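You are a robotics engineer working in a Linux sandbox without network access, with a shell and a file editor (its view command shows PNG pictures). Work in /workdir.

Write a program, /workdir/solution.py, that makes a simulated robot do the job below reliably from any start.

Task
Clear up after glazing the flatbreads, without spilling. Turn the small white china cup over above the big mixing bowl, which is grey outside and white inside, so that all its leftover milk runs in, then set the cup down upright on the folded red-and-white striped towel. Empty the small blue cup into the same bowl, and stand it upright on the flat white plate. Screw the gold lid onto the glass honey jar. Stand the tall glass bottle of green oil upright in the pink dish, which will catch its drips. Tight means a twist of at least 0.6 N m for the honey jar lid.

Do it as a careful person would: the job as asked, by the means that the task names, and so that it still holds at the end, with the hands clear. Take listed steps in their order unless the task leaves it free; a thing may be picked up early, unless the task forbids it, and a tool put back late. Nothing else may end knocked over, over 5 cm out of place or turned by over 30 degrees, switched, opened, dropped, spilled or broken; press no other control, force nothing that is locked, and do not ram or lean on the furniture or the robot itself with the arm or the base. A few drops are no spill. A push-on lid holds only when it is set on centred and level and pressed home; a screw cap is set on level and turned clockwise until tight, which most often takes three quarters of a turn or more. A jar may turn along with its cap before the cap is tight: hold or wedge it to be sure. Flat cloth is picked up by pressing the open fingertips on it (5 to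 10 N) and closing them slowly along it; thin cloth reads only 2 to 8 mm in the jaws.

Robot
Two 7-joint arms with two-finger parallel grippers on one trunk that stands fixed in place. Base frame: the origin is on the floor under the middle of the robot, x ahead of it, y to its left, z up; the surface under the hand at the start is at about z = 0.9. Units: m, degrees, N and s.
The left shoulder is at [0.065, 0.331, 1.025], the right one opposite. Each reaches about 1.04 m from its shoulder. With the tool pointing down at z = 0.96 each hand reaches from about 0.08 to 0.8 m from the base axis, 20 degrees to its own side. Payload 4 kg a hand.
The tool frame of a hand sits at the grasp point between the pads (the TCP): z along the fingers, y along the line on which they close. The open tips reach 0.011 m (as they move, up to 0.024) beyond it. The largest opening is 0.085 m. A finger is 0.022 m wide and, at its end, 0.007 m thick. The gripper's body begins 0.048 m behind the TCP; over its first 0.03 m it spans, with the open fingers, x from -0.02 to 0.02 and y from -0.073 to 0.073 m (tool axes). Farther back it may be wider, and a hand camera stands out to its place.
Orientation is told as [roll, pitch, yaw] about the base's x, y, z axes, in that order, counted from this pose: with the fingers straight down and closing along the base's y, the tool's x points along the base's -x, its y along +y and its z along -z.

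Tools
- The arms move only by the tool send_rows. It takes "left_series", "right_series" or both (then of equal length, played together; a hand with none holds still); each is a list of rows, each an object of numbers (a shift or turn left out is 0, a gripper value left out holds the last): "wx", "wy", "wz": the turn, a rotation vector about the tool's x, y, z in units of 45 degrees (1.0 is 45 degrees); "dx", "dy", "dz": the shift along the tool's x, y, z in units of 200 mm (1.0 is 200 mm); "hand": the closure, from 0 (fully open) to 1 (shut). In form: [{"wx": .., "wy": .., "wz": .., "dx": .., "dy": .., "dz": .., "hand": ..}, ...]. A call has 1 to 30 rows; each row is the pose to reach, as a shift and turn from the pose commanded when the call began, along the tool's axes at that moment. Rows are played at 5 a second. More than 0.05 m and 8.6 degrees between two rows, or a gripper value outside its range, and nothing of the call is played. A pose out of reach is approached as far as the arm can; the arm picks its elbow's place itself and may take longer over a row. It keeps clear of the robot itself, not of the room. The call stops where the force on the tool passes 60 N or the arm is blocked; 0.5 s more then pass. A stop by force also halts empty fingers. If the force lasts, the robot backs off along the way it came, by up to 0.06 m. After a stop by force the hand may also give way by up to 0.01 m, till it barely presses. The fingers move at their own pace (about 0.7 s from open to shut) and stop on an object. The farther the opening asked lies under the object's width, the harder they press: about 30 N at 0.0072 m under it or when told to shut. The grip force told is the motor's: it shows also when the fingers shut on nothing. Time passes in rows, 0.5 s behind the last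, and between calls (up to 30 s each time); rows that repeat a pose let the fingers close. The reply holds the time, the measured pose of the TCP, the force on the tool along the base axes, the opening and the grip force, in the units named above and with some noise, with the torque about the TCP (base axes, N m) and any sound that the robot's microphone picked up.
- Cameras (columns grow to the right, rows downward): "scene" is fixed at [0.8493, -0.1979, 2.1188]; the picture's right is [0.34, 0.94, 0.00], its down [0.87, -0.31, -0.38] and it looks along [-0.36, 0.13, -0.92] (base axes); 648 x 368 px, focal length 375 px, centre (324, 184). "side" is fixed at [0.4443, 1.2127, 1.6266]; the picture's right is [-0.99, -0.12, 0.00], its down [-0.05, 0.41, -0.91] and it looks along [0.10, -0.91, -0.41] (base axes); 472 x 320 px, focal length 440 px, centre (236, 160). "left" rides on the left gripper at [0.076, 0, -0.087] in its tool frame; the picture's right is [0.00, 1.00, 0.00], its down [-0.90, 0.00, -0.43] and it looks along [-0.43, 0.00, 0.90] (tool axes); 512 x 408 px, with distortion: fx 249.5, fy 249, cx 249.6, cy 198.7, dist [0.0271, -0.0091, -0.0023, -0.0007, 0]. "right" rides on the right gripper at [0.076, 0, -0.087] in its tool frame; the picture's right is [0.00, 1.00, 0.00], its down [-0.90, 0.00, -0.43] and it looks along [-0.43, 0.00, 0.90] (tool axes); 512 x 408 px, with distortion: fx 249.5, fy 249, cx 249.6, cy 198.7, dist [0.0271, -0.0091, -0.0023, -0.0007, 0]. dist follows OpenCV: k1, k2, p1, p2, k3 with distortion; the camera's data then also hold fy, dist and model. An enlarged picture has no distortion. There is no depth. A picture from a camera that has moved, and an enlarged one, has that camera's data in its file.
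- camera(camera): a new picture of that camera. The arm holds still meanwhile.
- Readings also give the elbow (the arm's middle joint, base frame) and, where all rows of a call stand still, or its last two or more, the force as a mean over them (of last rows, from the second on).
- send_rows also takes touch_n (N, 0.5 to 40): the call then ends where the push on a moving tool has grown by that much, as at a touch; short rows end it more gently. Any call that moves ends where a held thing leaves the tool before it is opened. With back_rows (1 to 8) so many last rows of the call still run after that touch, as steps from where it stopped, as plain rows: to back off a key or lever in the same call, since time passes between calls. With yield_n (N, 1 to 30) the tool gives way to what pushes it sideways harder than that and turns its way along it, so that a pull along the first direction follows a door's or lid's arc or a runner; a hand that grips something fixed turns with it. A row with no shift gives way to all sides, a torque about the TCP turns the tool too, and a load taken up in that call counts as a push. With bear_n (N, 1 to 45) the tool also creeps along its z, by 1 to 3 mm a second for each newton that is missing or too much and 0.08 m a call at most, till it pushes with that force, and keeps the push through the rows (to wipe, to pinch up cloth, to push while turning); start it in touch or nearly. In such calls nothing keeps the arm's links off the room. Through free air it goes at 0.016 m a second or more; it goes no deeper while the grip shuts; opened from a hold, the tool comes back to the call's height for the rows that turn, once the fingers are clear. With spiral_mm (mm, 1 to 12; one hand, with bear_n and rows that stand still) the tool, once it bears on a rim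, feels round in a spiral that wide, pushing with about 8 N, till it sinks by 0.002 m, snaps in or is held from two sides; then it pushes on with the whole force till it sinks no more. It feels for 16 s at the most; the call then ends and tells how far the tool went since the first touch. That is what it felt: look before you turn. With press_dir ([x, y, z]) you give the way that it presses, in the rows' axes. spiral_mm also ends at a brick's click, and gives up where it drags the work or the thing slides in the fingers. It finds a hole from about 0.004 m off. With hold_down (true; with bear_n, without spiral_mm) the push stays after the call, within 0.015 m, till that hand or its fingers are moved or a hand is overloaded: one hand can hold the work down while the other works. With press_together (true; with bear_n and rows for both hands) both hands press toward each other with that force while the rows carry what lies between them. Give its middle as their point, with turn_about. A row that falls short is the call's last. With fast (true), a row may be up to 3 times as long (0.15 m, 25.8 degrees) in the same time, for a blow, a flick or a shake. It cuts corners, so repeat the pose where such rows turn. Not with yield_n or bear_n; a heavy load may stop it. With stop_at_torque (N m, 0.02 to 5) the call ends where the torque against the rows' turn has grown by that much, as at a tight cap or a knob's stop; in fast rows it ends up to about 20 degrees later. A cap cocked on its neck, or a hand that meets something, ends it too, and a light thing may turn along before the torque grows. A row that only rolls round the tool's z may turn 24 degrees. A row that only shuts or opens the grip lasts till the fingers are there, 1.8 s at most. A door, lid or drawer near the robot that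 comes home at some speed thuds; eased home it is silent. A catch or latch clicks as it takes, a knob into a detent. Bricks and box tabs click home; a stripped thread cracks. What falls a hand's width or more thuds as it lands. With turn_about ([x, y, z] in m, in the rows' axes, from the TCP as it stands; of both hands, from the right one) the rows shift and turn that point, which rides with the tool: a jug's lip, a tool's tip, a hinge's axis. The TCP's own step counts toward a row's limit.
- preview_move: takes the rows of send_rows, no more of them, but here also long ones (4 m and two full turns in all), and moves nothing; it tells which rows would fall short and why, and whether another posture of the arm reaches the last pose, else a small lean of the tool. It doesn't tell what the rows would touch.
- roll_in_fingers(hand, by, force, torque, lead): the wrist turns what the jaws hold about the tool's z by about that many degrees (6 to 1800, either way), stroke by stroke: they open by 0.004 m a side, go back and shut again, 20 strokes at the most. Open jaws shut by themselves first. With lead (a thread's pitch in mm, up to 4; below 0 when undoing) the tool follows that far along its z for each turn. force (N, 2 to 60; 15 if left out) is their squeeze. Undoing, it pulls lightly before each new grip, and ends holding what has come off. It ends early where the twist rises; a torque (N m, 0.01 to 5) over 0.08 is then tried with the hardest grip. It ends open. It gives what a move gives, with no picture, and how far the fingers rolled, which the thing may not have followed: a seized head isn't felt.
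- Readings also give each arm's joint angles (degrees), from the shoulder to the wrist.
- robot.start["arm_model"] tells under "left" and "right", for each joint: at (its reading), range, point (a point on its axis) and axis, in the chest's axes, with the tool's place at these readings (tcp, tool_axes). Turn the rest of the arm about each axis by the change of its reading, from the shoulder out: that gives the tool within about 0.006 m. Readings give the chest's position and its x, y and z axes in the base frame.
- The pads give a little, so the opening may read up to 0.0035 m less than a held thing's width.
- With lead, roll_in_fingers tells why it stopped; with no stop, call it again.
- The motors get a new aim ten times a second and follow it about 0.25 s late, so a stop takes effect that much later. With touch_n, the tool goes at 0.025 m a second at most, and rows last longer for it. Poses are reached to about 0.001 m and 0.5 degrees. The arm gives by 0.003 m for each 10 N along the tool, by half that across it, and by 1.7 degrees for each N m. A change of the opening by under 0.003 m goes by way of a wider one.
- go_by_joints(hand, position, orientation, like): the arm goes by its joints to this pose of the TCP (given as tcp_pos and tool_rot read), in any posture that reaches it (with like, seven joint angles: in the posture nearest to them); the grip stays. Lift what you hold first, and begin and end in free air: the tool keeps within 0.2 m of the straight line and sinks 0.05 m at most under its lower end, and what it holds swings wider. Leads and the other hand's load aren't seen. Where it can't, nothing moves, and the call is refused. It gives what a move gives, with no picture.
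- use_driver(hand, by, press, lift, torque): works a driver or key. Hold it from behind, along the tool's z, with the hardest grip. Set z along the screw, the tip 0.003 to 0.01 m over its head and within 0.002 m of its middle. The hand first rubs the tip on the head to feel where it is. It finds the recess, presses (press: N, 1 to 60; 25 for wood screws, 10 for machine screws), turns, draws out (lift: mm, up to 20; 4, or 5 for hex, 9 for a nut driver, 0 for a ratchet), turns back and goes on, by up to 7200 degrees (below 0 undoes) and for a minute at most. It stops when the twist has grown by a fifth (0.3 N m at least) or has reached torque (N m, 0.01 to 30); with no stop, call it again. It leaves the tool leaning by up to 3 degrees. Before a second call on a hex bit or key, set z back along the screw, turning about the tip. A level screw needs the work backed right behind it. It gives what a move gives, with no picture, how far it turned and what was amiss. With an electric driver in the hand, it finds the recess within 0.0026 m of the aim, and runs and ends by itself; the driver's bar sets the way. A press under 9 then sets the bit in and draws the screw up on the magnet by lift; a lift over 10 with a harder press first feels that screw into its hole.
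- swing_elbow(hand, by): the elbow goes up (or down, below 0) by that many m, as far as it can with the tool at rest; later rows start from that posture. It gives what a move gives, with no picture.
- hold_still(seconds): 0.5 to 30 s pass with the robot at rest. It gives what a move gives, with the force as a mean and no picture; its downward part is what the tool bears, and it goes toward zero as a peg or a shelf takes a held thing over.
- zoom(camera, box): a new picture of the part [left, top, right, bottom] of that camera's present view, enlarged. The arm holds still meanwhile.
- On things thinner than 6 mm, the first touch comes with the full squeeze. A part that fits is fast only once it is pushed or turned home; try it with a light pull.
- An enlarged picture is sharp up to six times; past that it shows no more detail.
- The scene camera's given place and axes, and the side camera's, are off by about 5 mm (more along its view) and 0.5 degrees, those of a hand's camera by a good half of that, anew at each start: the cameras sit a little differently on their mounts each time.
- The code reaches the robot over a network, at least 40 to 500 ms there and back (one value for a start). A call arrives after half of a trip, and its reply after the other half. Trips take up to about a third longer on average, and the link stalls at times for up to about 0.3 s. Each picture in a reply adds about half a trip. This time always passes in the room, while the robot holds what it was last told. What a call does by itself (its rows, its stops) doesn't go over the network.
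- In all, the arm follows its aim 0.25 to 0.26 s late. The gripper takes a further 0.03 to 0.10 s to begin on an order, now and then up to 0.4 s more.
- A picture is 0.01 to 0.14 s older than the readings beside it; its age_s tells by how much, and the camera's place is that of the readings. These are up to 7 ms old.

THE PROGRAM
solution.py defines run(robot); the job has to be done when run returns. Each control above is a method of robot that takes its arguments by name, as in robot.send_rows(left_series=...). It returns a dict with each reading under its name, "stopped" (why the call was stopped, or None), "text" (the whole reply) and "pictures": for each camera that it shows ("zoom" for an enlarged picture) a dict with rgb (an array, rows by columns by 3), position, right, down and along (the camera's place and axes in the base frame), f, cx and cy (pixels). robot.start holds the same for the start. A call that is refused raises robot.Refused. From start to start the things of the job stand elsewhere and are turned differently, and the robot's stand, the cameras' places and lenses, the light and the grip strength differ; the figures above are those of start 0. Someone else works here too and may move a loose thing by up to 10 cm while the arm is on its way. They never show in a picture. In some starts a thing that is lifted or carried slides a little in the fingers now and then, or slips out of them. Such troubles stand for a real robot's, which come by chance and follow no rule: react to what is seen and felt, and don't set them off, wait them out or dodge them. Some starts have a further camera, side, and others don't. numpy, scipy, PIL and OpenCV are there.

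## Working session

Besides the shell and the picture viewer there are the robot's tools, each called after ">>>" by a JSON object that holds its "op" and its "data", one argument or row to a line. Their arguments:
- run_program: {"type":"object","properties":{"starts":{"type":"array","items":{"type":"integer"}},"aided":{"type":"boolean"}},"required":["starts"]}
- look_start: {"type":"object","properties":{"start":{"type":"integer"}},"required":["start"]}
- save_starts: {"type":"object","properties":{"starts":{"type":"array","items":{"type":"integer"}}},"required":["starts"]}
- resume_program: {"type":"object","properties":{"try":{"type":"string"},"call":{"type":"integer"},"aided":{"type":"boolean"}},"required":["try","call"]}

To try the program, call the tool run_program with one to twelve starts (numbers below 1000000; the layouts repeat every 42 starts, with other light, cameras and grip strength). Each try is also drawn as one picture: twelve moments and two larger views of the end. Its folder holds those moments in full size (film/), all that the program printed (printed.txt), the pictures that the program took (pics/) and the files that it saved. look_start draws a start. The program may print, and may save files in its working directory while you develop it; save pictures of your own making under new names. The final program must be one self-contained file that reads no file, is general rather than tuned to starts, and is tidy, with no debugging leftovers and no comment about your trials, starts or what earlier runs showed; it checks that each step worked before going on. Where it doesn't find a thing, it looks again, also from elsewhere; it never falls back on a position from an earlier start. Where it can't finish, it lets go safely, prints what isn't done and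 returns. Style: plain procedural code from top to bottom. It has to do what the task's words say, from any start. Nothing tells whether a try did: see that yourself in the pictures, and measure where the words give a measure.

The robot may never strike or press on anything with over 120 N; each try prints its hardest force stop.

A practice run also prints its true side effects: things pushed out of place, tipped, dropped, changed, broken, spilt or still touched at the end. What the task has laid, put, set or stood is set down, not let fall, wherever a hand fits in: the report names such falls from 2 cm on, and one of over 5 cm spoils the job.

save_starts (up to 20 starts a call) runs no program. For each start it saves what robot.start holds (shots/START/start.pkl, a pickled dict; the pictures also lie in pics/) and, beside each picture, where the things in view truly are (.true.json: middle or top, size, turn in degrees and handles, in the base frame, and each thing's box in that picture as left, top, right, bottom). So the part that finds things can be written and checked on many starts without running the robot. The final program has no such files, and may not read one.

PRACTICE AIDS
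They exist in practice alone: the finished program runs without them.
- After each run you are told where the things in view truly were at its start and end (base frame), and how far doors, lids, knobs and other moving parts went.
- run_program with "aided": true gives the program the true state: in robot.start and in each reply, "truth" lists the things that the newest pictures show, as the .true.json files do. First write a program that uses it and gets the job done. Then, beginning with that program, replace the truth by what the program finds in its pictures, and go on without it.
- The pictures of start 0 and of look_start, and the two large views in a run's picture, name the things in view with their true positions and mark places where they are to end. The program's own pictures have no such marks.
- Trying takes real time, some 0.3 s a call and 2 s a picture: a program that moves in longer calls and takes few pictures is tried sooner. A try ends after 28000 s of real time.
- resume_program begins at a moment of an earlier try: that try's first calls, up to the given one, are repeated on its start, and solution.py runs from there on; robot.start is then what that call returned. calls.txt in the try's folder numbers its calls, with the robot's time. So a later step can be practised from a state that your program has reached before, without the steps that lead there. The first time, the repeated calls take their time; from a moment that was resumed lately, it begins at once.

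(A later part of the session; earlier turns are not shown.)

```bash
cd /workdir; cat parts/20_plan.py parts/30_move.py
```

```text
# ---------------------------------------------------------------- planning

# Balls that cover the hand (tool axes: x, y, z, radius) and the arm (share of the link, radius).
HAND_BALLS = np.array([
    [0, 0, -0.075, 0.032], [0, 0, -0.115, 0.042], [-0.037, 0, -0.1, 0.02], [0.08, 0, -0.095, 0.02],
    [0.055, 0.025, -0.155, 0.025], [0.055, -0.025, -0.155, 0.025], [0, 0, -0.16, 0.043],
    [0, 0, -0.21, 0.043], [0, 0, -0.26, 0.052], [0, 0, -0.31, 0.064]])
FOREARM = np.array([[0.0, 0.072], [0.2, 0.06], [0.4, 0.05], [0.6, 0.05], [0.8, 0.055]])
UPPER_ARM = np.array([[0.2, 0.06], [0.4, 0.055], [0.6, 0.055], [0.8, 0.062]])
TRUNK = (-0.01, 0.0, 0.045, 2.0)
CLUTTER_TOP = TABLE + 0.06
JOINT_STRENGTH = np.array([34.8, 34.8, 34.8, 34.8, 7.5, 7.5, 7.5])


def make_grasp(opening=FULL_OPENING, point=(0, 0, 0), load=(), weight=0.0):
    """What the planner knows of a hand: opening, work point, balls and weight of its load."""
    return {"opening": opening, "point": np.array(point, float), "load": np.reshape(load, (-1, 4)), "weight": weight}


def balls(frames, grasp):
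    """Centres and radii of balls over the load, fingers, hand and arm, in this order."""
    tcp, tool, points, _ = frames
    half = grasp["opening"] / 2
    fingers = [[0, side * y, z, radius] for side in (1, -1) for y, z, radius in
               ((half + 0.004, 0.005, 0.014), (half + 0.012, -0.027, 0.017), (0.03 + half / 2, -0.06, 0.02))]
    rigid = np.vstack([grasp["load"], fingers, HAND_BALLS])
    shoulder, elbow, wrist = points[:, None, 1], points[:, None, 3], points[:, None, 5]
    centres = np.concatenate([tcp[:, None] + rigid[:, :3] @ tool.transpose(0, 2, 1),
                              elbow + FOREARM[:, :1] * (wrist - elbow),
                              shoulder + UPPER_ARM[:, :1] * (elbow - shoulder)], axis=1)
    return centres, np.concatenate([rigid[:, 3], FOREARM[:, 1], UPPER_ARM[:, 1]])


def surroundings(hand, ignore=(), partner=False):
    """Upright cylinders (x, y, radius, top) and the other arm's balls that a hand must miss."""
    cylinders = [TRUNK] + [(*place[:2], radius, place[2] + height) for name, place in places.items()
                           if name not in ignore for radius, height in SHAPES[name]]
    other = other_hand(hand)
    cylinders.append((*state["arms"][other]["points"][0][:2], 0.06, 1.08))
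    centres, radii = balls(forward(other, joints_now(other)[None]), make_grasp())
    return np.array(cylinders), np.column_stack([centres[0], radii + (-0.03 if partner else 0.02)])


def clutter_distance(x, y):
    """Level distance to the nearest thing on the table that is not part of the job."""
    index = [np.clip(np.round((value - middle) / MAP_CELL).astype(int) + MAP_CELLS, 0, 2 * MAP_CELLS)
             for value, middle in zip((x, y), TABLE_MIDDLE)]
    return state["clutter"][tuple(index)]


def joint_loads(frames, weight):
    """Torque of the arm's own weight and of its load on each joint."""
    tcp, _, points, axes = frames
    moments = np.zeros_like(points)
    for centre, force, joints in ((points[:, 3], 19.4, 3), (points[:, 5], 19.3, 5), (tcp, 10.0 + weight, 6)):
        moments[:, :joints] += force * (centre[:, None] - points[:, :joints])
    return moments[..., 0] * axes[..., 1] - moments[..., 1] * axes[..., 0]


def risk(hand, joints, grasp, around):
    """Cost of each posture: grows near things and joint limits, infinite where it is not safe."""
    arm = state["arms"][hand]
    frames = forward(hand, joints)
    centres, radii = balls(frames, grasp)
    x, y, z = centres.astype(np.float32).transpose(2, 0, 1)
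    cylinders, others = around
    gap = np.hypot(clutter_distance(x, y), np.maximum(z - CLUTTER_TOP, 0))
    for cx, cy, radius, top in cylinders.tolist():
        aside, above = np.maximum(np.sqrt((x - cx) ** 2 + (y - cy) ** 2) - radius, 0), np.maximum(z - top, 0)
        gap = np.minimum(gap, np.sqrt(aside ** 2 + above ** 2))
    for cx, cy, cz, radius in others[others[:, 3] > 0.018].tolist():
        gap = np.minimum(gap, np.sqrt((x - cx) ** 2 + (y - cy) ** 2 + (z - cz) ** 2) - radius)
    gap = (gap - radii).min(1)
    tips, whole_hand = len(grasp["load"]) + 6, len(radii) - len(FOREARM) - len(UPPER_ARM)
    over_table = (z - radii)[:, tips:].min(1) - TABLE
    shoulder, elbow = frames[2][:, 1], frames[2][:, 3]
    for share in (-0.3, 0.0, 0.3, 0.6):
        own = shoulder + share * ((elbow - shoulder) if share > 0 else 0.42 * UP)
        apart = np.linalg.norm(centres[:, :whole_hand] - own[:, None], axis=2) - radii[:whole_hand]
        gap = np.minimum(gap, apart.min(1) - 0.06)
    slack = np.degrees(np.minimum(joints - arm["range"][:, 0], arm["range"][:, 1] - joints)).min(1)
    strain = np.abs(joint_loads(frames, grasp["weight"])) / JOINT_STRENGTH
    cost = (12 * np.maximum(1 - gap / 0.05, 0) ** 2 + 3 * np.maximum(1 - over_table / 0.03, 0) ** 2
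            + 6 * np.maximum(1 - slack / 15, 0) ** 2 + 150 * (np.maximum(strain - 0.82, 0) ** 2).sum(1)
            + 20 * np.maximum(-0.03 - elbow[:, 0], 0) + 20 * np.maximum(TABLE + 0.2 - elbow[:, 2], 0))
    return np.where((gap > 0.004) & (over_table > 0.002) & (slack > 2) & (strain.max(1) < 1), cost, np.inf)


def trace(hand, joints, start, goal, grasp, around):
    """Follow a straight leg from each posture; gives the end postures and the legs' costs."""
    change = goal - start
    steps = np.maximum(np.linalg.norm(change[:, :3], axis=1) / 0.04, np.linalg.norm(change[:, 3:], axis=1) / 10)
    steps = np.maximum(np.ceil(steps), 1).astype(int)
    joints, cost = joints.copy(), steps.astype(float)
    for k in range(1, steps.max() + 1):
        live = np.flatnonzero((steps >= k) & np.isfinite(cost))
        if not len(live):
            break
        way = start[live] + change[live] * (k / steps[live])[:, None]
        moved, miss = inverse(hand, joints[live], *tool_pose(way, grasp["point"]), 3)
        stride = np.degrees(np.abs(moved - joints[live]).max(1))
        cost[live] += np.where(miss < 0.002, (stride / 14) ** 4, np.inf) + risk(hand, moved, grasp, around)
        joints[live] = moved
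    return joints, cost


def to(place=(KEEP, KEEP), z=KEEP, turn=0.0, lean=KEEP, roll=KEEP, back=0.0):
    """A step of a plan. The azimuth is given as a turn, and back stops short along the heading."""
    return [place[0], place[1], z, turn, lean, roll, back]


def resolve(way, step):
    """The way that a step leads to."""
    step = np.asarray(step, float)
    goal = np.where(np.isnan(step[..., :6]), way, step[..., :6])
    goal[..., 3] = way[..., 3] + step[..., 3]
    goal[..., :3] -= step[..., 6:] * heading(goal[..., 3])
    return goal


def entry_ways(step, azimuths, leans):
    return np.array([resolve(np.array([0, 0, 0, azimuth, lean, 0.0]), step) for azimuth in azimuths for lean in leans])


def search(hand, stages, entries=None):
    """Beam search through stages of (alternative step lists, grasp, surroundings).

    It begins at the hand's present way, or at any posture for any of the entry ways. Gives
    plans, cheapest first: cost, first posture, first way, and the ways of each stage.
    """
    _, grasp, around = stages[0]
    if entries is None:
        joints, ways, cost = joints_now(hand)[None], way_now(hand, grasp["point"])[None], np.zeros(1)
    else:
        joints, index = postures(hand, *tool_pose(entries, grasp["point"]), max(20, 1000 // len(entries)))
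        ways = entries[index]
        if not len(joints):
            return []
        travel = np.degrees(np.abs(joints - joints_now(hand)))
        cost = travel.max(1) / 15 + travel[:, :3].sum(1) / 40 + 3 * risk(hand, joints, grasp, around)
    first, history = joints, ways[:, None]
    for options, grasp, around in stages:
        options = np.array(options, float)
        order = np.argsort(cost)
        order = order[np.isfinite(cost[order])]
        if not len(order):
            return []
        kinds = np.column_stack([history[order, -1, 3] // 20, np.round(joints[order][:, [2, 4]] / 0.7)])
        order = order[np.sort(np.unique(kinds, axis=0, return_index=True)[1])][:max(12, 500 // len(options))]
        parent, steps = np.repeat(order, len(options)), np.tile(options, (len(order), 1, 1))
        first, history, joints, cost = first[parent], history[parent], joints[parent], cost[parent]
        for k in range(steps.shape[1]):
            goal = resolve(history[:, -1], steps[:, k])
            joints, extra = trace(hand, joints, history[:, -1], goal, grasp, around)
            history, cost = np.concatenate([history, goal[:, None]], axis=1), cost + extra
            alive = np.isfinite(cost)
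            if not alive.any():
                return []
            first, history, joints, cost, steps = (a[alive] for a in (first, history, joints, cost, steps))
    cuts = np.cumsum([len(options[0]) for options, _, _ in stages])[:-1]
    return [{"hand": hand, "cost": cost[i], "posture": first[i], "entry": history[i, 0],
             "legs": np.split(history[i, 1:], cuts), "grasp": stages[0][1]} for i in np.argsort(cost)[:8]]


def joint_route(hand, goal, direct, partner):
    """Postures that lead the empty arm clear of everything to the goal, or None."""
    start, around = joints_now(hand), surroundings(hand, partner=partner)
    grasp = make_grasp(float(reading(hand, "gripper_width")))
    share = state["random"].uniform(0.1, 0.9, (160, 1))
    vias = start + share * (goal - start) + state["random"].normal(0, [0.5, 0.3, 0.4, 0.4, 0.4, 0.4, 0.3], (160, 7))
    vias[80:] = park_posture(hand) + state["random"].normal(0, [0.8, 0.2, 0.3, 0.2, 0.5, 0.3, 0.5], (80, 7))
    vias[0] = (start + goal) / 2
    cost = np.where(np.arange(len(vias)) > 0, 8.0, 0.0 if direct else np.inf)
    leaving = forward(hand, start[None])[0]
    for a, b in ((start, vias), (vias, goal)):
        span = np.degrees(np.abs(b - a).max(1))
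        path = (a + np.linspace(0, 1, 20)[:, None, None] * (b - a)).reshape(-1, 7)
        tcp = forward(hand, path)[0]
        danger = risk(hand, path, grasp, around) + np.where(tcp[:, 2] < TABLE + 0.04, np.inf, 0)
        danger = np.where(np.linalg.norm(tcp - leaving, axis=1) < 0.02, np.minimum(danger, 30), danger)
        cost += (span / 10 + 0.1) * (1 + danger.reshape(20, -1).mean(0))
    best = np.argmin(cost)
    if not np.isfinite(cost[best]):
        return None
    return [goal] if best == 0 else [vias[best], goal]


def park_posture(hand):
    """Folded, high and turned outward: clear of the table and of the scene camera's view."""
    return np.radians([-65, -15, 0, 72, 0, 105, 0])


# ---------------------------------------------------------------- moving

def other_hand(hand):
    return HANDS[1 - HANDS.index(hand)]


def call(control, **arguments):
    """Use a control and keep its readings."""
    robot = state["robot"]
    try:
        reply = getattr(robot, control)(**arguments)
    except robot.Refused as refusal:
        raise Refusal(f"{control} was refused: {refusal}")
    if "time" in reply:
        state["now"] = reply
    return reply


def reading(hand, name):
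    return np.array(state["now"][f"{hand}_{name}"])


def joints_now(hand):
    return np.radians(reading(hand, "joint angles"))


def measured_pose(hand):
    turn = Rotation.from_euler("xyz", reading(hand, "tool_rot"), degrees=True)
    return reading(hand, "tcp_pos"), turn.as_matrix() @ TOOL_DOWN


def way_now(hand, point=np.zeros(3)):
    tcp, tool = state["sent"][hand]
    return np.concatenate([tcp + tool @ point, state["angles"][hand]])


def take_measured(hand):
    """After a stop the hand's aim is where it stands."""
    tcp, tool = state["sent"][hand] = measured_pose(hand)
    known = state["angles"][hand]

    def misfit(angles):
        turn = Rotation.from_matrix(attitude(angles).T @ tool).as_rotvec(degrees=True)
        return np.append(turn, 0.05 * (angles - known)[2])

    state["angles"][hand] = least_squares(misfit, known).x


def closure(opening):
    return float(np.clip(1 - opening / FULL_OPENING, 0, 1))


def follow(hand, ways, point=np.zeros(3), stride=0.04, swing=8.0, eased=0, opening=None, **options):
    """Move through the ways in straight legs. True if a touch or a torque ended the move.

    Stride and swing bound a row. An eased leg has at least that many rows and starts and ends softly.
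    """
    last, samples = way_now(hand, point), []
    for way in np.atleast_2d(np.array(ways, float)):
        tcp, tool = tool_pose(np.linspace(last, way, 21), point)
        length = np.linalg.norm(np.diff(tcp, axis=0), axis=1).max() * 20
        turn = np.degrees(Rotation.from_matrix(tool[1:] @ tool[:-1].transpose(0, 2, 1)).magnitude().max()) * 20
        rows = int(np.ceil(max(length / stride, turn / swing, 0.5) * (2 if eased else 1)))
        shares = np.linspace(0, 1, max(rows, eased) + 1)[1:, None]
        if eased:
            shares -= np.sin(2 * np.pi * shares) / (2 * np.pi)
        samples += list(last + shares * (way - last))
        last = way
    for batch in np.array_split(np.array(samples), -(-len(samples) // 30)):
        origin, axes = state["sent"][hand]
        tcp, tool = tool_pose(batch, point)
        turns = Rotation.from_matrix(axes.T @ tool).as_rotvec(degrees=True)
        rows = [dict(zip(("dx", "dy", "dz", "wx", "wy", "wz"), values))
                for values in np.hstack([(tcp - origin) @ axes / 0.2, turns / 45]).tolist()]
        if opening is not None:
            rows[0]["hand"] = closure(opening)
        reply = call("send_rows", **{f"{hand}_series": rows}, **options)
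        remarks = " ".join(f"{key}: {value}" for key, value in reply.items()
                           if key.startswith("stopped in") or "out of reach" in key)
        if remarks or reply["stopped"] or "bear_n" in options:
            at, axes = measured_pose(hand)
            nearest = np.argmin(np.linalg.norm(tcp - at, axis=1) + 0.1 * np.linalg.norm(tool - axes, axis=(1, 2)))
            state["angles"][hand] = batch[nearest, 3:]
            take_measured(hand)
        else:
            state["sent"][hand], state["angles"][hand] = (tcp[-1], tool[-1]), batch[-1, 3:]
        if remarks or reply["stopped"]:
            if "asked" in remarks:
                return True
            raise Trouble(f"the {hand} hand fell short ({remarks or reply['stopped']})")
    return False


def shift(hand, by, **options):
    return follow(hand, way_now(hand) + np.append(by, [0, 0, 0]), **options)


def set_fingers(hand, opening):
    """Open or shut the fingers and give the opening that they reach."""
    call("send_rows", **{f"{hand}_series": [{"hand": closure(opening)}]})
    return float(reading(hand, "gripper_width"))


def go_to_posture(hand, goal):
    """Go by the joints, in halves where the tool would stray far from the straight line."""
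    start = joints_now(hand)
    tcp, tool, _, _ = forward(hand, np.linspace(start, goal, 21))
    line = (tcp[-1] - tcp[0]) / (np.linalg.norm(tcp[-1] - tcp[0]) + 1e-9)
    along = np.clip((tcp - tcp[0]) @ line, 0, np.linalg.norm(tcp[-1] - tcp[0]))
    stray = np.linalg.norm(tcp - tcp[0] - along[:, None] * line, axis=1).max()
    if stray > 0.17 or tcp[:, 2].min() < min(tcp[0, 2], tcp[-1, 2]) - 0.035:
        go_to_posture(hand, (start + goal) / 2)
        return go_to_posture(hand, goal)
    turn = Rotation.from_matrix(tool[-1] @ TOOL_DOWN).as_euler("xyz", degrees=True)
    reply = call("go_by_joints", hand=hand, position=tcp[-1].tolist(), orientation=turn.tolist(),
                 like=np.degrees(goal).tolist())
    state["sent"][hand] = tcp[-1], tool[-1]
    if reply["stopped"] or np.linalg.norm(reading(hand, "tcp_pos") - tcp[-1]) > 0.02:
        take_measured(hand)
        raise Trouble(f"the {hand} arm did not reach its posture ({reply['stopped']})")


def travel(hand, goal, partner=False):
    """Bring an empty arm to a posture, by another route if one is refused. True if it got there."""
    for attempt in range(4):
        route = joint_route(hand, goal, attempt == 0, partner)
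        try:
            for posture in route or ():
                go_to_posture(hand, posture)
        except Refusal:
            continue
        if route:
            return True
    return False


def enter(plans, name, partner=False):
    """Bring an empty hand to the entry of the best plan that it can get to; gives that plan."""
    for plan in sorted(plans, key=lambda plan: plan["cost"])[:6]:
        hand = plan["hand"]
        if not partner:
            park(other_hand(hand))
        if travel(hand, plan["posture"], partner):
            state["angles"][hand] = plan["entry"][3:]
            return plan
    raise Trouble(f"no clear way to the {name}")


def park(hand, partner=False):
    if np.abs(joints_now(hand) - park_posture(hand)).max() > 0.4 and not travel(hand, park_posture(hand), partner):
        raise Trouble(f"no clear way back for the {hand} arm")


def advance(hand, stages, what):
    """Plan the stages afresh from where the hand stands; gives the ways of the first."""
    plans = search(hand, stages) or search(hand, stages[:2])
    if not plans:
        raise Trouble(f"the {hand} hand has no clear way {what}")
    return plans[0]["legs"][0]


def draw_back():
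    """Before anything is known of the table: hands up and toward their shoulders, then aside."""
    for hand in HANDS:
        arm, (tcp, tool) = state["arms"][hand], measured_pose(hand)
        if tcp[2] < TABLE + 0.33:
            inward = (shoulder_of(hand) - tcp) * [1, 1, 0]
            goal = tcp + inward * (1 - 0.27 / np.linalg.norm(inward)) + (TABLE + 0.32 - tcp[2]) * UP
            joints, _ = inverse(hand, joints_now(hand)[None], goal[None], tool[None], 12)
            go_to_posture(hand, np.clip(joints[0], arm["range"][:, 0] + 0.03, arm["range"][:, 1] - 0.03))
        go_to_posture(hand, park_posture(hand))


def begin(robot):
    places.clear()
    state.update(robot=robot, now=robot.start, random=np.random.default_rng(0), sent={}, angles={},
                 held={}, above={}, blueness={}, drift={}, done=set(), clutter=np.ones((2 * MAP_CELLS + 1,) * 2))
    read_arm_models(robot.start)
    for hand in HANDS:
        state["angles"][hand] = np.array([180.0, 0.0, 0.0])
        take_measured(hand)
```

```bash
cd /workdir; cat parts/40_vision.py parts/45_find.py
```

```text
# ---------------------------------------------------------------- seeing

# For each thing: circular edges (radius, height) and a coloured band (tint, inner and outer radius,
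# height, share of the band that shows the tint).
LOOKS = {
    "bowl": ([(0.129, 0.125), (0.123, 0.125)], ("pale", 0.0, 0.12, 0.125, 0.9)),
    "dish": ([(0.074, 0.04), (0.068, 0.04)], ("pink", 0.06, 0.074, 0.04, 0.5)),
    "plate": ([(0.0995, 0.019)], ("pale", 0.0, 0.09, 0.015, 0.9)),
    "towel": ([], ("striped", 0.0, 0.1, 0.017, 0.8)),
    "jar": ([(0.035, 0.065), (0.0255, 0.094)], ("honey", 0.0, 0.03, 0.07, 0.4)),
    "lid": ([(0.03, 0.011)], ("gold", 0.0, 0.028, 0.013, 0.6)),
    "white cup": ([(0.045, 0.045), (0.0385, 0.045)], ("pale", 0.0, 0.036, 0.046, 0.8)),
    "blue cup": ([(0.045, 0.045), (0.0385, 0.045)], ("pale", 0.0, 0.036, 0.046, 0.8)),
}
FINE_CIRCLES = {"lid": [(0.03, 0.011)], "jar": [(0.035, 0.065)]}
# The bottle is known by what is dark in it: oil, stopper and pourer (radius, height, contrast).
BOTTLE_DARKS = [(0.043, 0.05, 0.4), (0.043, 0.17, 0.4), (0.012, 0.335, 0.6), (0.016, 0.352, 0.6)]


def project(picture, points):
    """Pixel columns and rows of points; points behind the camera fall outside the picture."""
    relative = points - picture["position"]
    depth = np.maximum(relative @ picture["along"], 1e-4)
    x, y = (np.clip(relative @ picture[axis] / depth, -2, 2) for axis in ("right", "down"))
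    k1, k2, p1, p2, k3 = picture["dist"] if "dist" in picture else np.zeros(5)
    r2 = x * x + y * y
    radial = 1 + r2 * (k1 + r2 * (k2 + r2 * k3))
    x, y = (x * radial + 2 * p1 * x * y + p2 * (r2 + 2 * x * x),
            y * radial + 2 * p2 * x * y + p1 * (r2 + 2 * y * y))
    return picture["cx"] + picture["f"] * x, picture["cy"] + picture.get("fy", picture["f"]) * y


def develop(picture):
    """Add the colours relative to the picture's own grey, which takes out exposure and cast."""
    rgb = np.asarray(picture["rgb"], np.float32)
    some = rgb[::4, ::4].reshape(-1, 3)
    plain = some[(some.min(1) > 0.62 * some.max(1)) & (some.min(1) > 70) & (some.max(1) < 250)]
    grey = np.median(plain, axis=0) if len(plain) > 50 else np.full(3, 180, np.float32)
    return dict(picture, colours=(rgb + 6) / (grey + 6))


def top_view(picture, centre, cells, cell):
    """The level plane through centre as seen from above (rows along x), and what of it is in view."""
    steps = np.arange(-cells, cells + 1) * cell
    plane = centre + np.stack(np.broadcast_arrays(steps[:, None], steps[None], 0.0), axis=-1)
    columns, rows = (np.float32(pixels - 0.5) for pixels in project(picture, plane))
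    colours = picture["colours"]
    pixels_in_cell = cell * picture["f"] / np.linalg.norm(centre - picture["position"])
    if pixels_in_cell > 1.2:
        colours = cv2.GaussianBlur(colours, (0, 0), 0.4 * pixels_in_cell)
    seen = (columns > 1) & (rows > 1) & (columns < colours.shape[1] - 2) & (rows < colours.shape[0] - 2)
    return cv2.remap(colours, columns, rows, cv2.INTER_LINEAR, borderMode=cv2.BORDER_REPLICATE), np.float32(seen)


def offsets(radius):
    """Complex offsets of the cells of a square kernel."""
    steps = np.arange(-int(radius) - 3, int(radius) + 4)
    return steps[:, None] + 1j * steps[None]


def gather(image, kernel):
    return cv2.filter2D(np.float32(image), -1, np.float32(kernel), borderType=cv2.BORDER_CONSTANT)


def band_mean(image, seen, inner, outer):
    """Mean of an image over the ring between two radii (cells) round each cell."""
    distance = np.abs(offsets(outer))
    band = np.clip(outer + 0.5 - distance, 0, 1) * np.clip(distance - inner + 1, 0, 1)
    band /= band.sum()
    return gather(image * seen, band) / np.maximum(gather(seen, band), 0.6)


def circle_evidence(view, seen, radius):
    """How well edges follow a circle of that radius (cells) round each cell, up to about 1."""
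    smooth = cv2.GaussianBlur(np.log(view), (0, 0), 0.8)
    slope = np.gradient(smooth, axis=0) + 1j * np.gradient(smooth, axis=1)
    edges = seen * (slope ** 2).mean(2) / ((np.abs(slope) ** 2).mean(2) + 0.008 ** 2)
    offset = offsets(radius)
    ring = np.exp(-0.5 * ((np.abs(offset) - radius) / 0.7) ** 2)
    ring /= ring.sum()
    normals = ring * np.exp(2j * np.angle(offset))
    return (gather(edges.real, normals.real) + gather(edges.imag, normals.imag)) / np.maximum(gather(seen, ring), 0.6)


def tint(kind, view, cell):
    """Mask of the cells that show a kind of colour."""
    red, green, blue = view.transpose(2, 0, 1)
    redness, yellowness = np.log(red / green), np.log(green / blue)
    if kind == "pale":
        return (green > 0.6) & (np.abs(redness) < 0.15) & (np.abs(yellowness) < 0.2)
    if kind == "pink":
        return (redness > 0.22) & (yellowness < -0.06)
    if kind == "honey":
        return (redness > 0.3) & (red < 1.0)
    if kind == "gold":
        return (yellowness > 0.35) & (redness < 0.4)
    if kind == "wood":
        return (yellowness > 0.17) & (redness < 0.4) & (green > 0.6)
    reds = np.uint8(redness > 0.35)
    brush = np.uint8(np.abs(offsets(0.018 / cell)) <= 0.018 / cell)
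    stripes = reds & ~cv2.morphologyEx(reds, cv2.MORPH_OPEN, brush)
    return cv2.morphologyEx(stripes, cv2.MORPH_CLOSE, brush) > 0


def likeness(name, picture, centre, cells, cell):
    """For each cell round centre, how much the picture looks as if the thing stood there."""
    if name == "bottle":
        contrasts = []
        for radius, height, contrast in BOTTLE_DARKS:
            view, seen = top_view(picture, centre + height * UP, cells, cell)
            bright = np.log(view.max(2))
            inside = band_mean(bright, seen, 0, radius / cell)
            contrasts.append(np.tanh((band_mean(bright, seen, radius / cell + 1, 1.7 * radius / cell) - inside) / contrast))
        return 0.5 * np.mean(contrasts, axis=0) + 0.5 * np.min(contrasts, axis=0)
    circles, (kind, inner, outer, height, share) = LOOKS[name]
    view, seen = top_view(picture, centre + height * UP, cells, cell)
    colour = band_mean(tint(kind, view, cell), seen, inner / cell, outer / cell) / share
    if not circles:
        return colour
    edges = [circle_evidence(*top_view(picture, centre + height * UP, cells, cell), radius / cell)
             for radius, height in circles]
    return np.minimum(colour, 1) * np.mean(edges, axis=0)


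def peak(scores):
    """Row and column of the highest score, to a fraction of a cell, counted from the middle."""
    i, j = np.add(np.unravel_index(np.argmax(scores[1:-1, 1:-1]), np.subtract(scores.shape, 2)), 1)
    fine = [np.clip((a - c) / min(2 * (a - 2 * b + c), -1e-9), -0.5, 0.5)
            for a, b, c in (scores[i - 1:i + 2, j], scores[i, j - 1:j + 2])]
    return np.array([i, j]) + fine - len(scores) // 2


def spot(name, picture, near, reach, taken=()):
    """Best place for a thing within reach of near, apart from taken (place, radius), and its score."""
    radius = SHAPES[name][0][0]
    cell = max(radius / 45, 0.8 * np.linalg.norm(near - picture["position"]) / picture["f"], reach / 220)
    cells = int((reach + 1.5 * radius) / cell) + 4
    scores = likeness(name, picture, near, cells, cell)
    ground = offsets(cells - 3) * cell
    scores[np.abs(ground) > reach] = -1
    for place, size in taken:
        scores[np.abs(ground - complex(*(place - near)[:2])) < size] = -1
    return near + np.append(peak(scores) * cell, 0), float(scores.max())


def fine_spot(name, picture, near):
    """The middle of the lid or jar to a fraction of a millimetre, and its score."""
    cell = 0.0003
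    cells = int(0.052 / cell)
    scores = np.mean([circle_evidence(*top_view(picture, near + height * UP, cells, cell), radius / cell)
                      for radius, height in FINE_CIRCLES[name]], axis=0)
    scores[np.abs(offsets(cells - 3)) * cell > 0.012] = -1
    return near + np.append(peak(scores) * cell, 0), float(scores.max())


# ---------------------------------------------------------------- finding the things

CUPS = ("white cup", "blue cup")
GOOD_SCORE = 0.45
STRAY = 0.13   # how far from its last place a thing is looked for


def photograph(camera):
    return develop(call("camera", camera=camera)["pictures"][camera])


def enlarge(camera, picture, foot, half, top):
    """An enlarged picture of the space round a place, or None if that is out of the camera's view."""
    corners = foot + np.array([[x, y, z] for x in (-half, half) for y in (-half, half) for z in (0, top)])
    rows, columns = picture["rgb"].shape[:2]
    pixels = np.clip(np.column_stack(project(picture, corners)), 0, [columns, rows]).astype(int)
    if np.ptp(pixels, axis=0).min() < 16:
        return None
    box = [*pixels.min(0).tolist(), *pixels.max(0).tolist()]
    return develop(call("zoom", camera=camera, box=box)["pictures"]["zoom"])


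def others_than(name, shift=0.0):
    """Spots where the thing cannot be because another stands there."""
    return [(place - shift, SHAPES[other][0][0] + 0.5 * SHAPES[name][0][0]) for other, place in places.items()
            if other != name and not any(other in pair and name in pair for pair in PAIRS)
            and other not in [held for held, _ in state["held"].values()]]


def scene_drift(place):
    """What to add to a place seen by the scene camera, judged by what the hand cameras saw."""
    if not state["drift"]:
        return np.zeros(3)
    spots, drifts = (np.array(values) for values in zip(*state["drift"].values()))
    odd = np.linalg.norm(drifts - np.median(drifts, axis=0), axis=1) / 0.012
    weights = 1 / (np.linalg.norm(spots - place, axis=1) ** 2 + 0.01) / (1 + odd ** 4)
    return weights @ drifts / weights.sum()


def look_from_above(name, near=None, reach=STRAY):
    """Look for a thing in an enlarged scene picture and note its place. True if it is there."""
    near = places[name] if near is None else near
    drift = scene_drift(near)
    picture = enlarge("scene", state["scene"], near - drift, reach + 1.3 * SHAPES[name][0][0], SHAPES[name][-1][1])
    if picture is None:
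        return False
    place, score = spot(name, picture, near - drift, reach, others_than(name, drift))
    if score < GOOD_SCORE:
        return False
    places[name], state["above"][name] = place + drift, place
    if name in CUPS:
        state["blueness"][name] = blueness(picture, place)
    return True


def look_by_hand(hand, name, reach=STRAY):
    """Look for a thing with a hand's camera and note its place. True if it is there."""
    place, score = spot(name, photograph(hand), places[name], reach, others_than(name))
    if score < GOOD_SCORE:
        return False
    seen_above = state["above"].pop(name, None)
    if seen_above is not None and name not in ("towel", "bottle") and level_distance(place, seen_above) < 0.04:
        state["drift"][name] = place, place - seen_above
    places[name] = place
    return True


def look_again(hand, name):
    """Find a thing on the way to it, from the hand or else from above; gives how far it was off."""
    before = places[name]
    if not (look_by_hand(hand, name) or look_from_above(name)):
        raise Trouble(f"lost sight of the {name}")
    return level_distance(before, places[name])


def blueness(picture, foot):
    """How blue the rim and the outer wall of a cup look."""
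    view, seen = top_view(picture, foot + 0.04 * UP, 60, 0.001)
    blue = np.clip(np.log(view[..., 2] / view[..., 0]), 0, None)
    return float(band_mean(blue, seen, 40, 50)[60, 60])


def map_clutter():
    """Note where the wooden pins lie, which are the only other tall things near the job."""
    view, seen = top_view(state["scene"], TABLE_MIDDLE + 0.03 * UP, MAP_CELLS, MAP_CELL)
    wood = np.uint8(tint("wood", view, MAP_CELL) * seen)
    count, labels, stats, _ = cv2.connectedComponentsWithStats(cv2.morphologyEx(wood, cv2.MORPH_OPEN, np.ones((3, 3))))
    long = [label for label in range(1, count) if np.hypot(*stats[label, 2:4]) > 0.15 / MAP_CELL]
    distance = cv2.distanceTransform(np.uint8(~np.isin(labels, long)), cv2.DIST_L2, 5) * MAP_CELL
    state["clutter"] = np.clip(distance - 0.01, 0, 1)


def search_table(name):
    """Try the likeliest spots of the whole scene picture in turn. True if the thing was found."""
    tried = [(np.array([-1.0, 0, TABLE]), 1.15)]
    for _ in range(4):
        near, score = spot(name, state["scene"], TABLE_MIDDLE, 0.85, others_than(name) + tried)
        if look_from_above(name, near + scene_drift(near), 0.04):
            return True
        tried.append((near, 0.05))
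    return False


def search_by_hand(name):
    """Look over the table from both hands' cameras. True if the thing was found."""
    for hand in HANDS:
        for azimuth in (-50, 0, 50):
            way = np.array([*(shoulder_of(hand) + 0.35 * heading(azimuth))[:2], TABLE + 0.5, azimuth, 60, 0])
            plans = search(hand, [([[to()]], make_grasp(), surroundings(hand))], way[None])
            if plans:
                enter(plans, "table")
                picture = photograph(hand)
                ahead = (way[:3] + 0.25 * heading(azimuth)) * [1, 1, 0] + TABLE * UP
                place, score = spot(name, picture, ahead, 0.45, others_than(name) + [(np.array([-1.0, 0, TABLE]), 1.15)])
                if score > GOOD_SCORE:
                    places[name] = place
                    return True
    return False


def find(*names):
    """Bring the places of these things up to date, with the arms out of the way."""
    state["scene"] = photograph("scene")
    for name in names:
        if not (name in places and look_from_above(name)):
            places.pop(name, None)
            search_table(name) or search_by_hand(name)


def survey():
    find("dish", "bowl", "towel", "plate", "bottle", "jar", "lid", *CUPS)
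    map_clutter()
    white, blue = (state["blueness"].get(cup) for cup in CUPS)
    if white is not None and white > (0.02 if blue is None else blue):
        for notes in (places, state["above"]):
            swapped = {other: notes.pop(cup) for cup, other in zip(CUPS, CUPS[::-1]) if cup in notes}
            notes.update(swapped)
```

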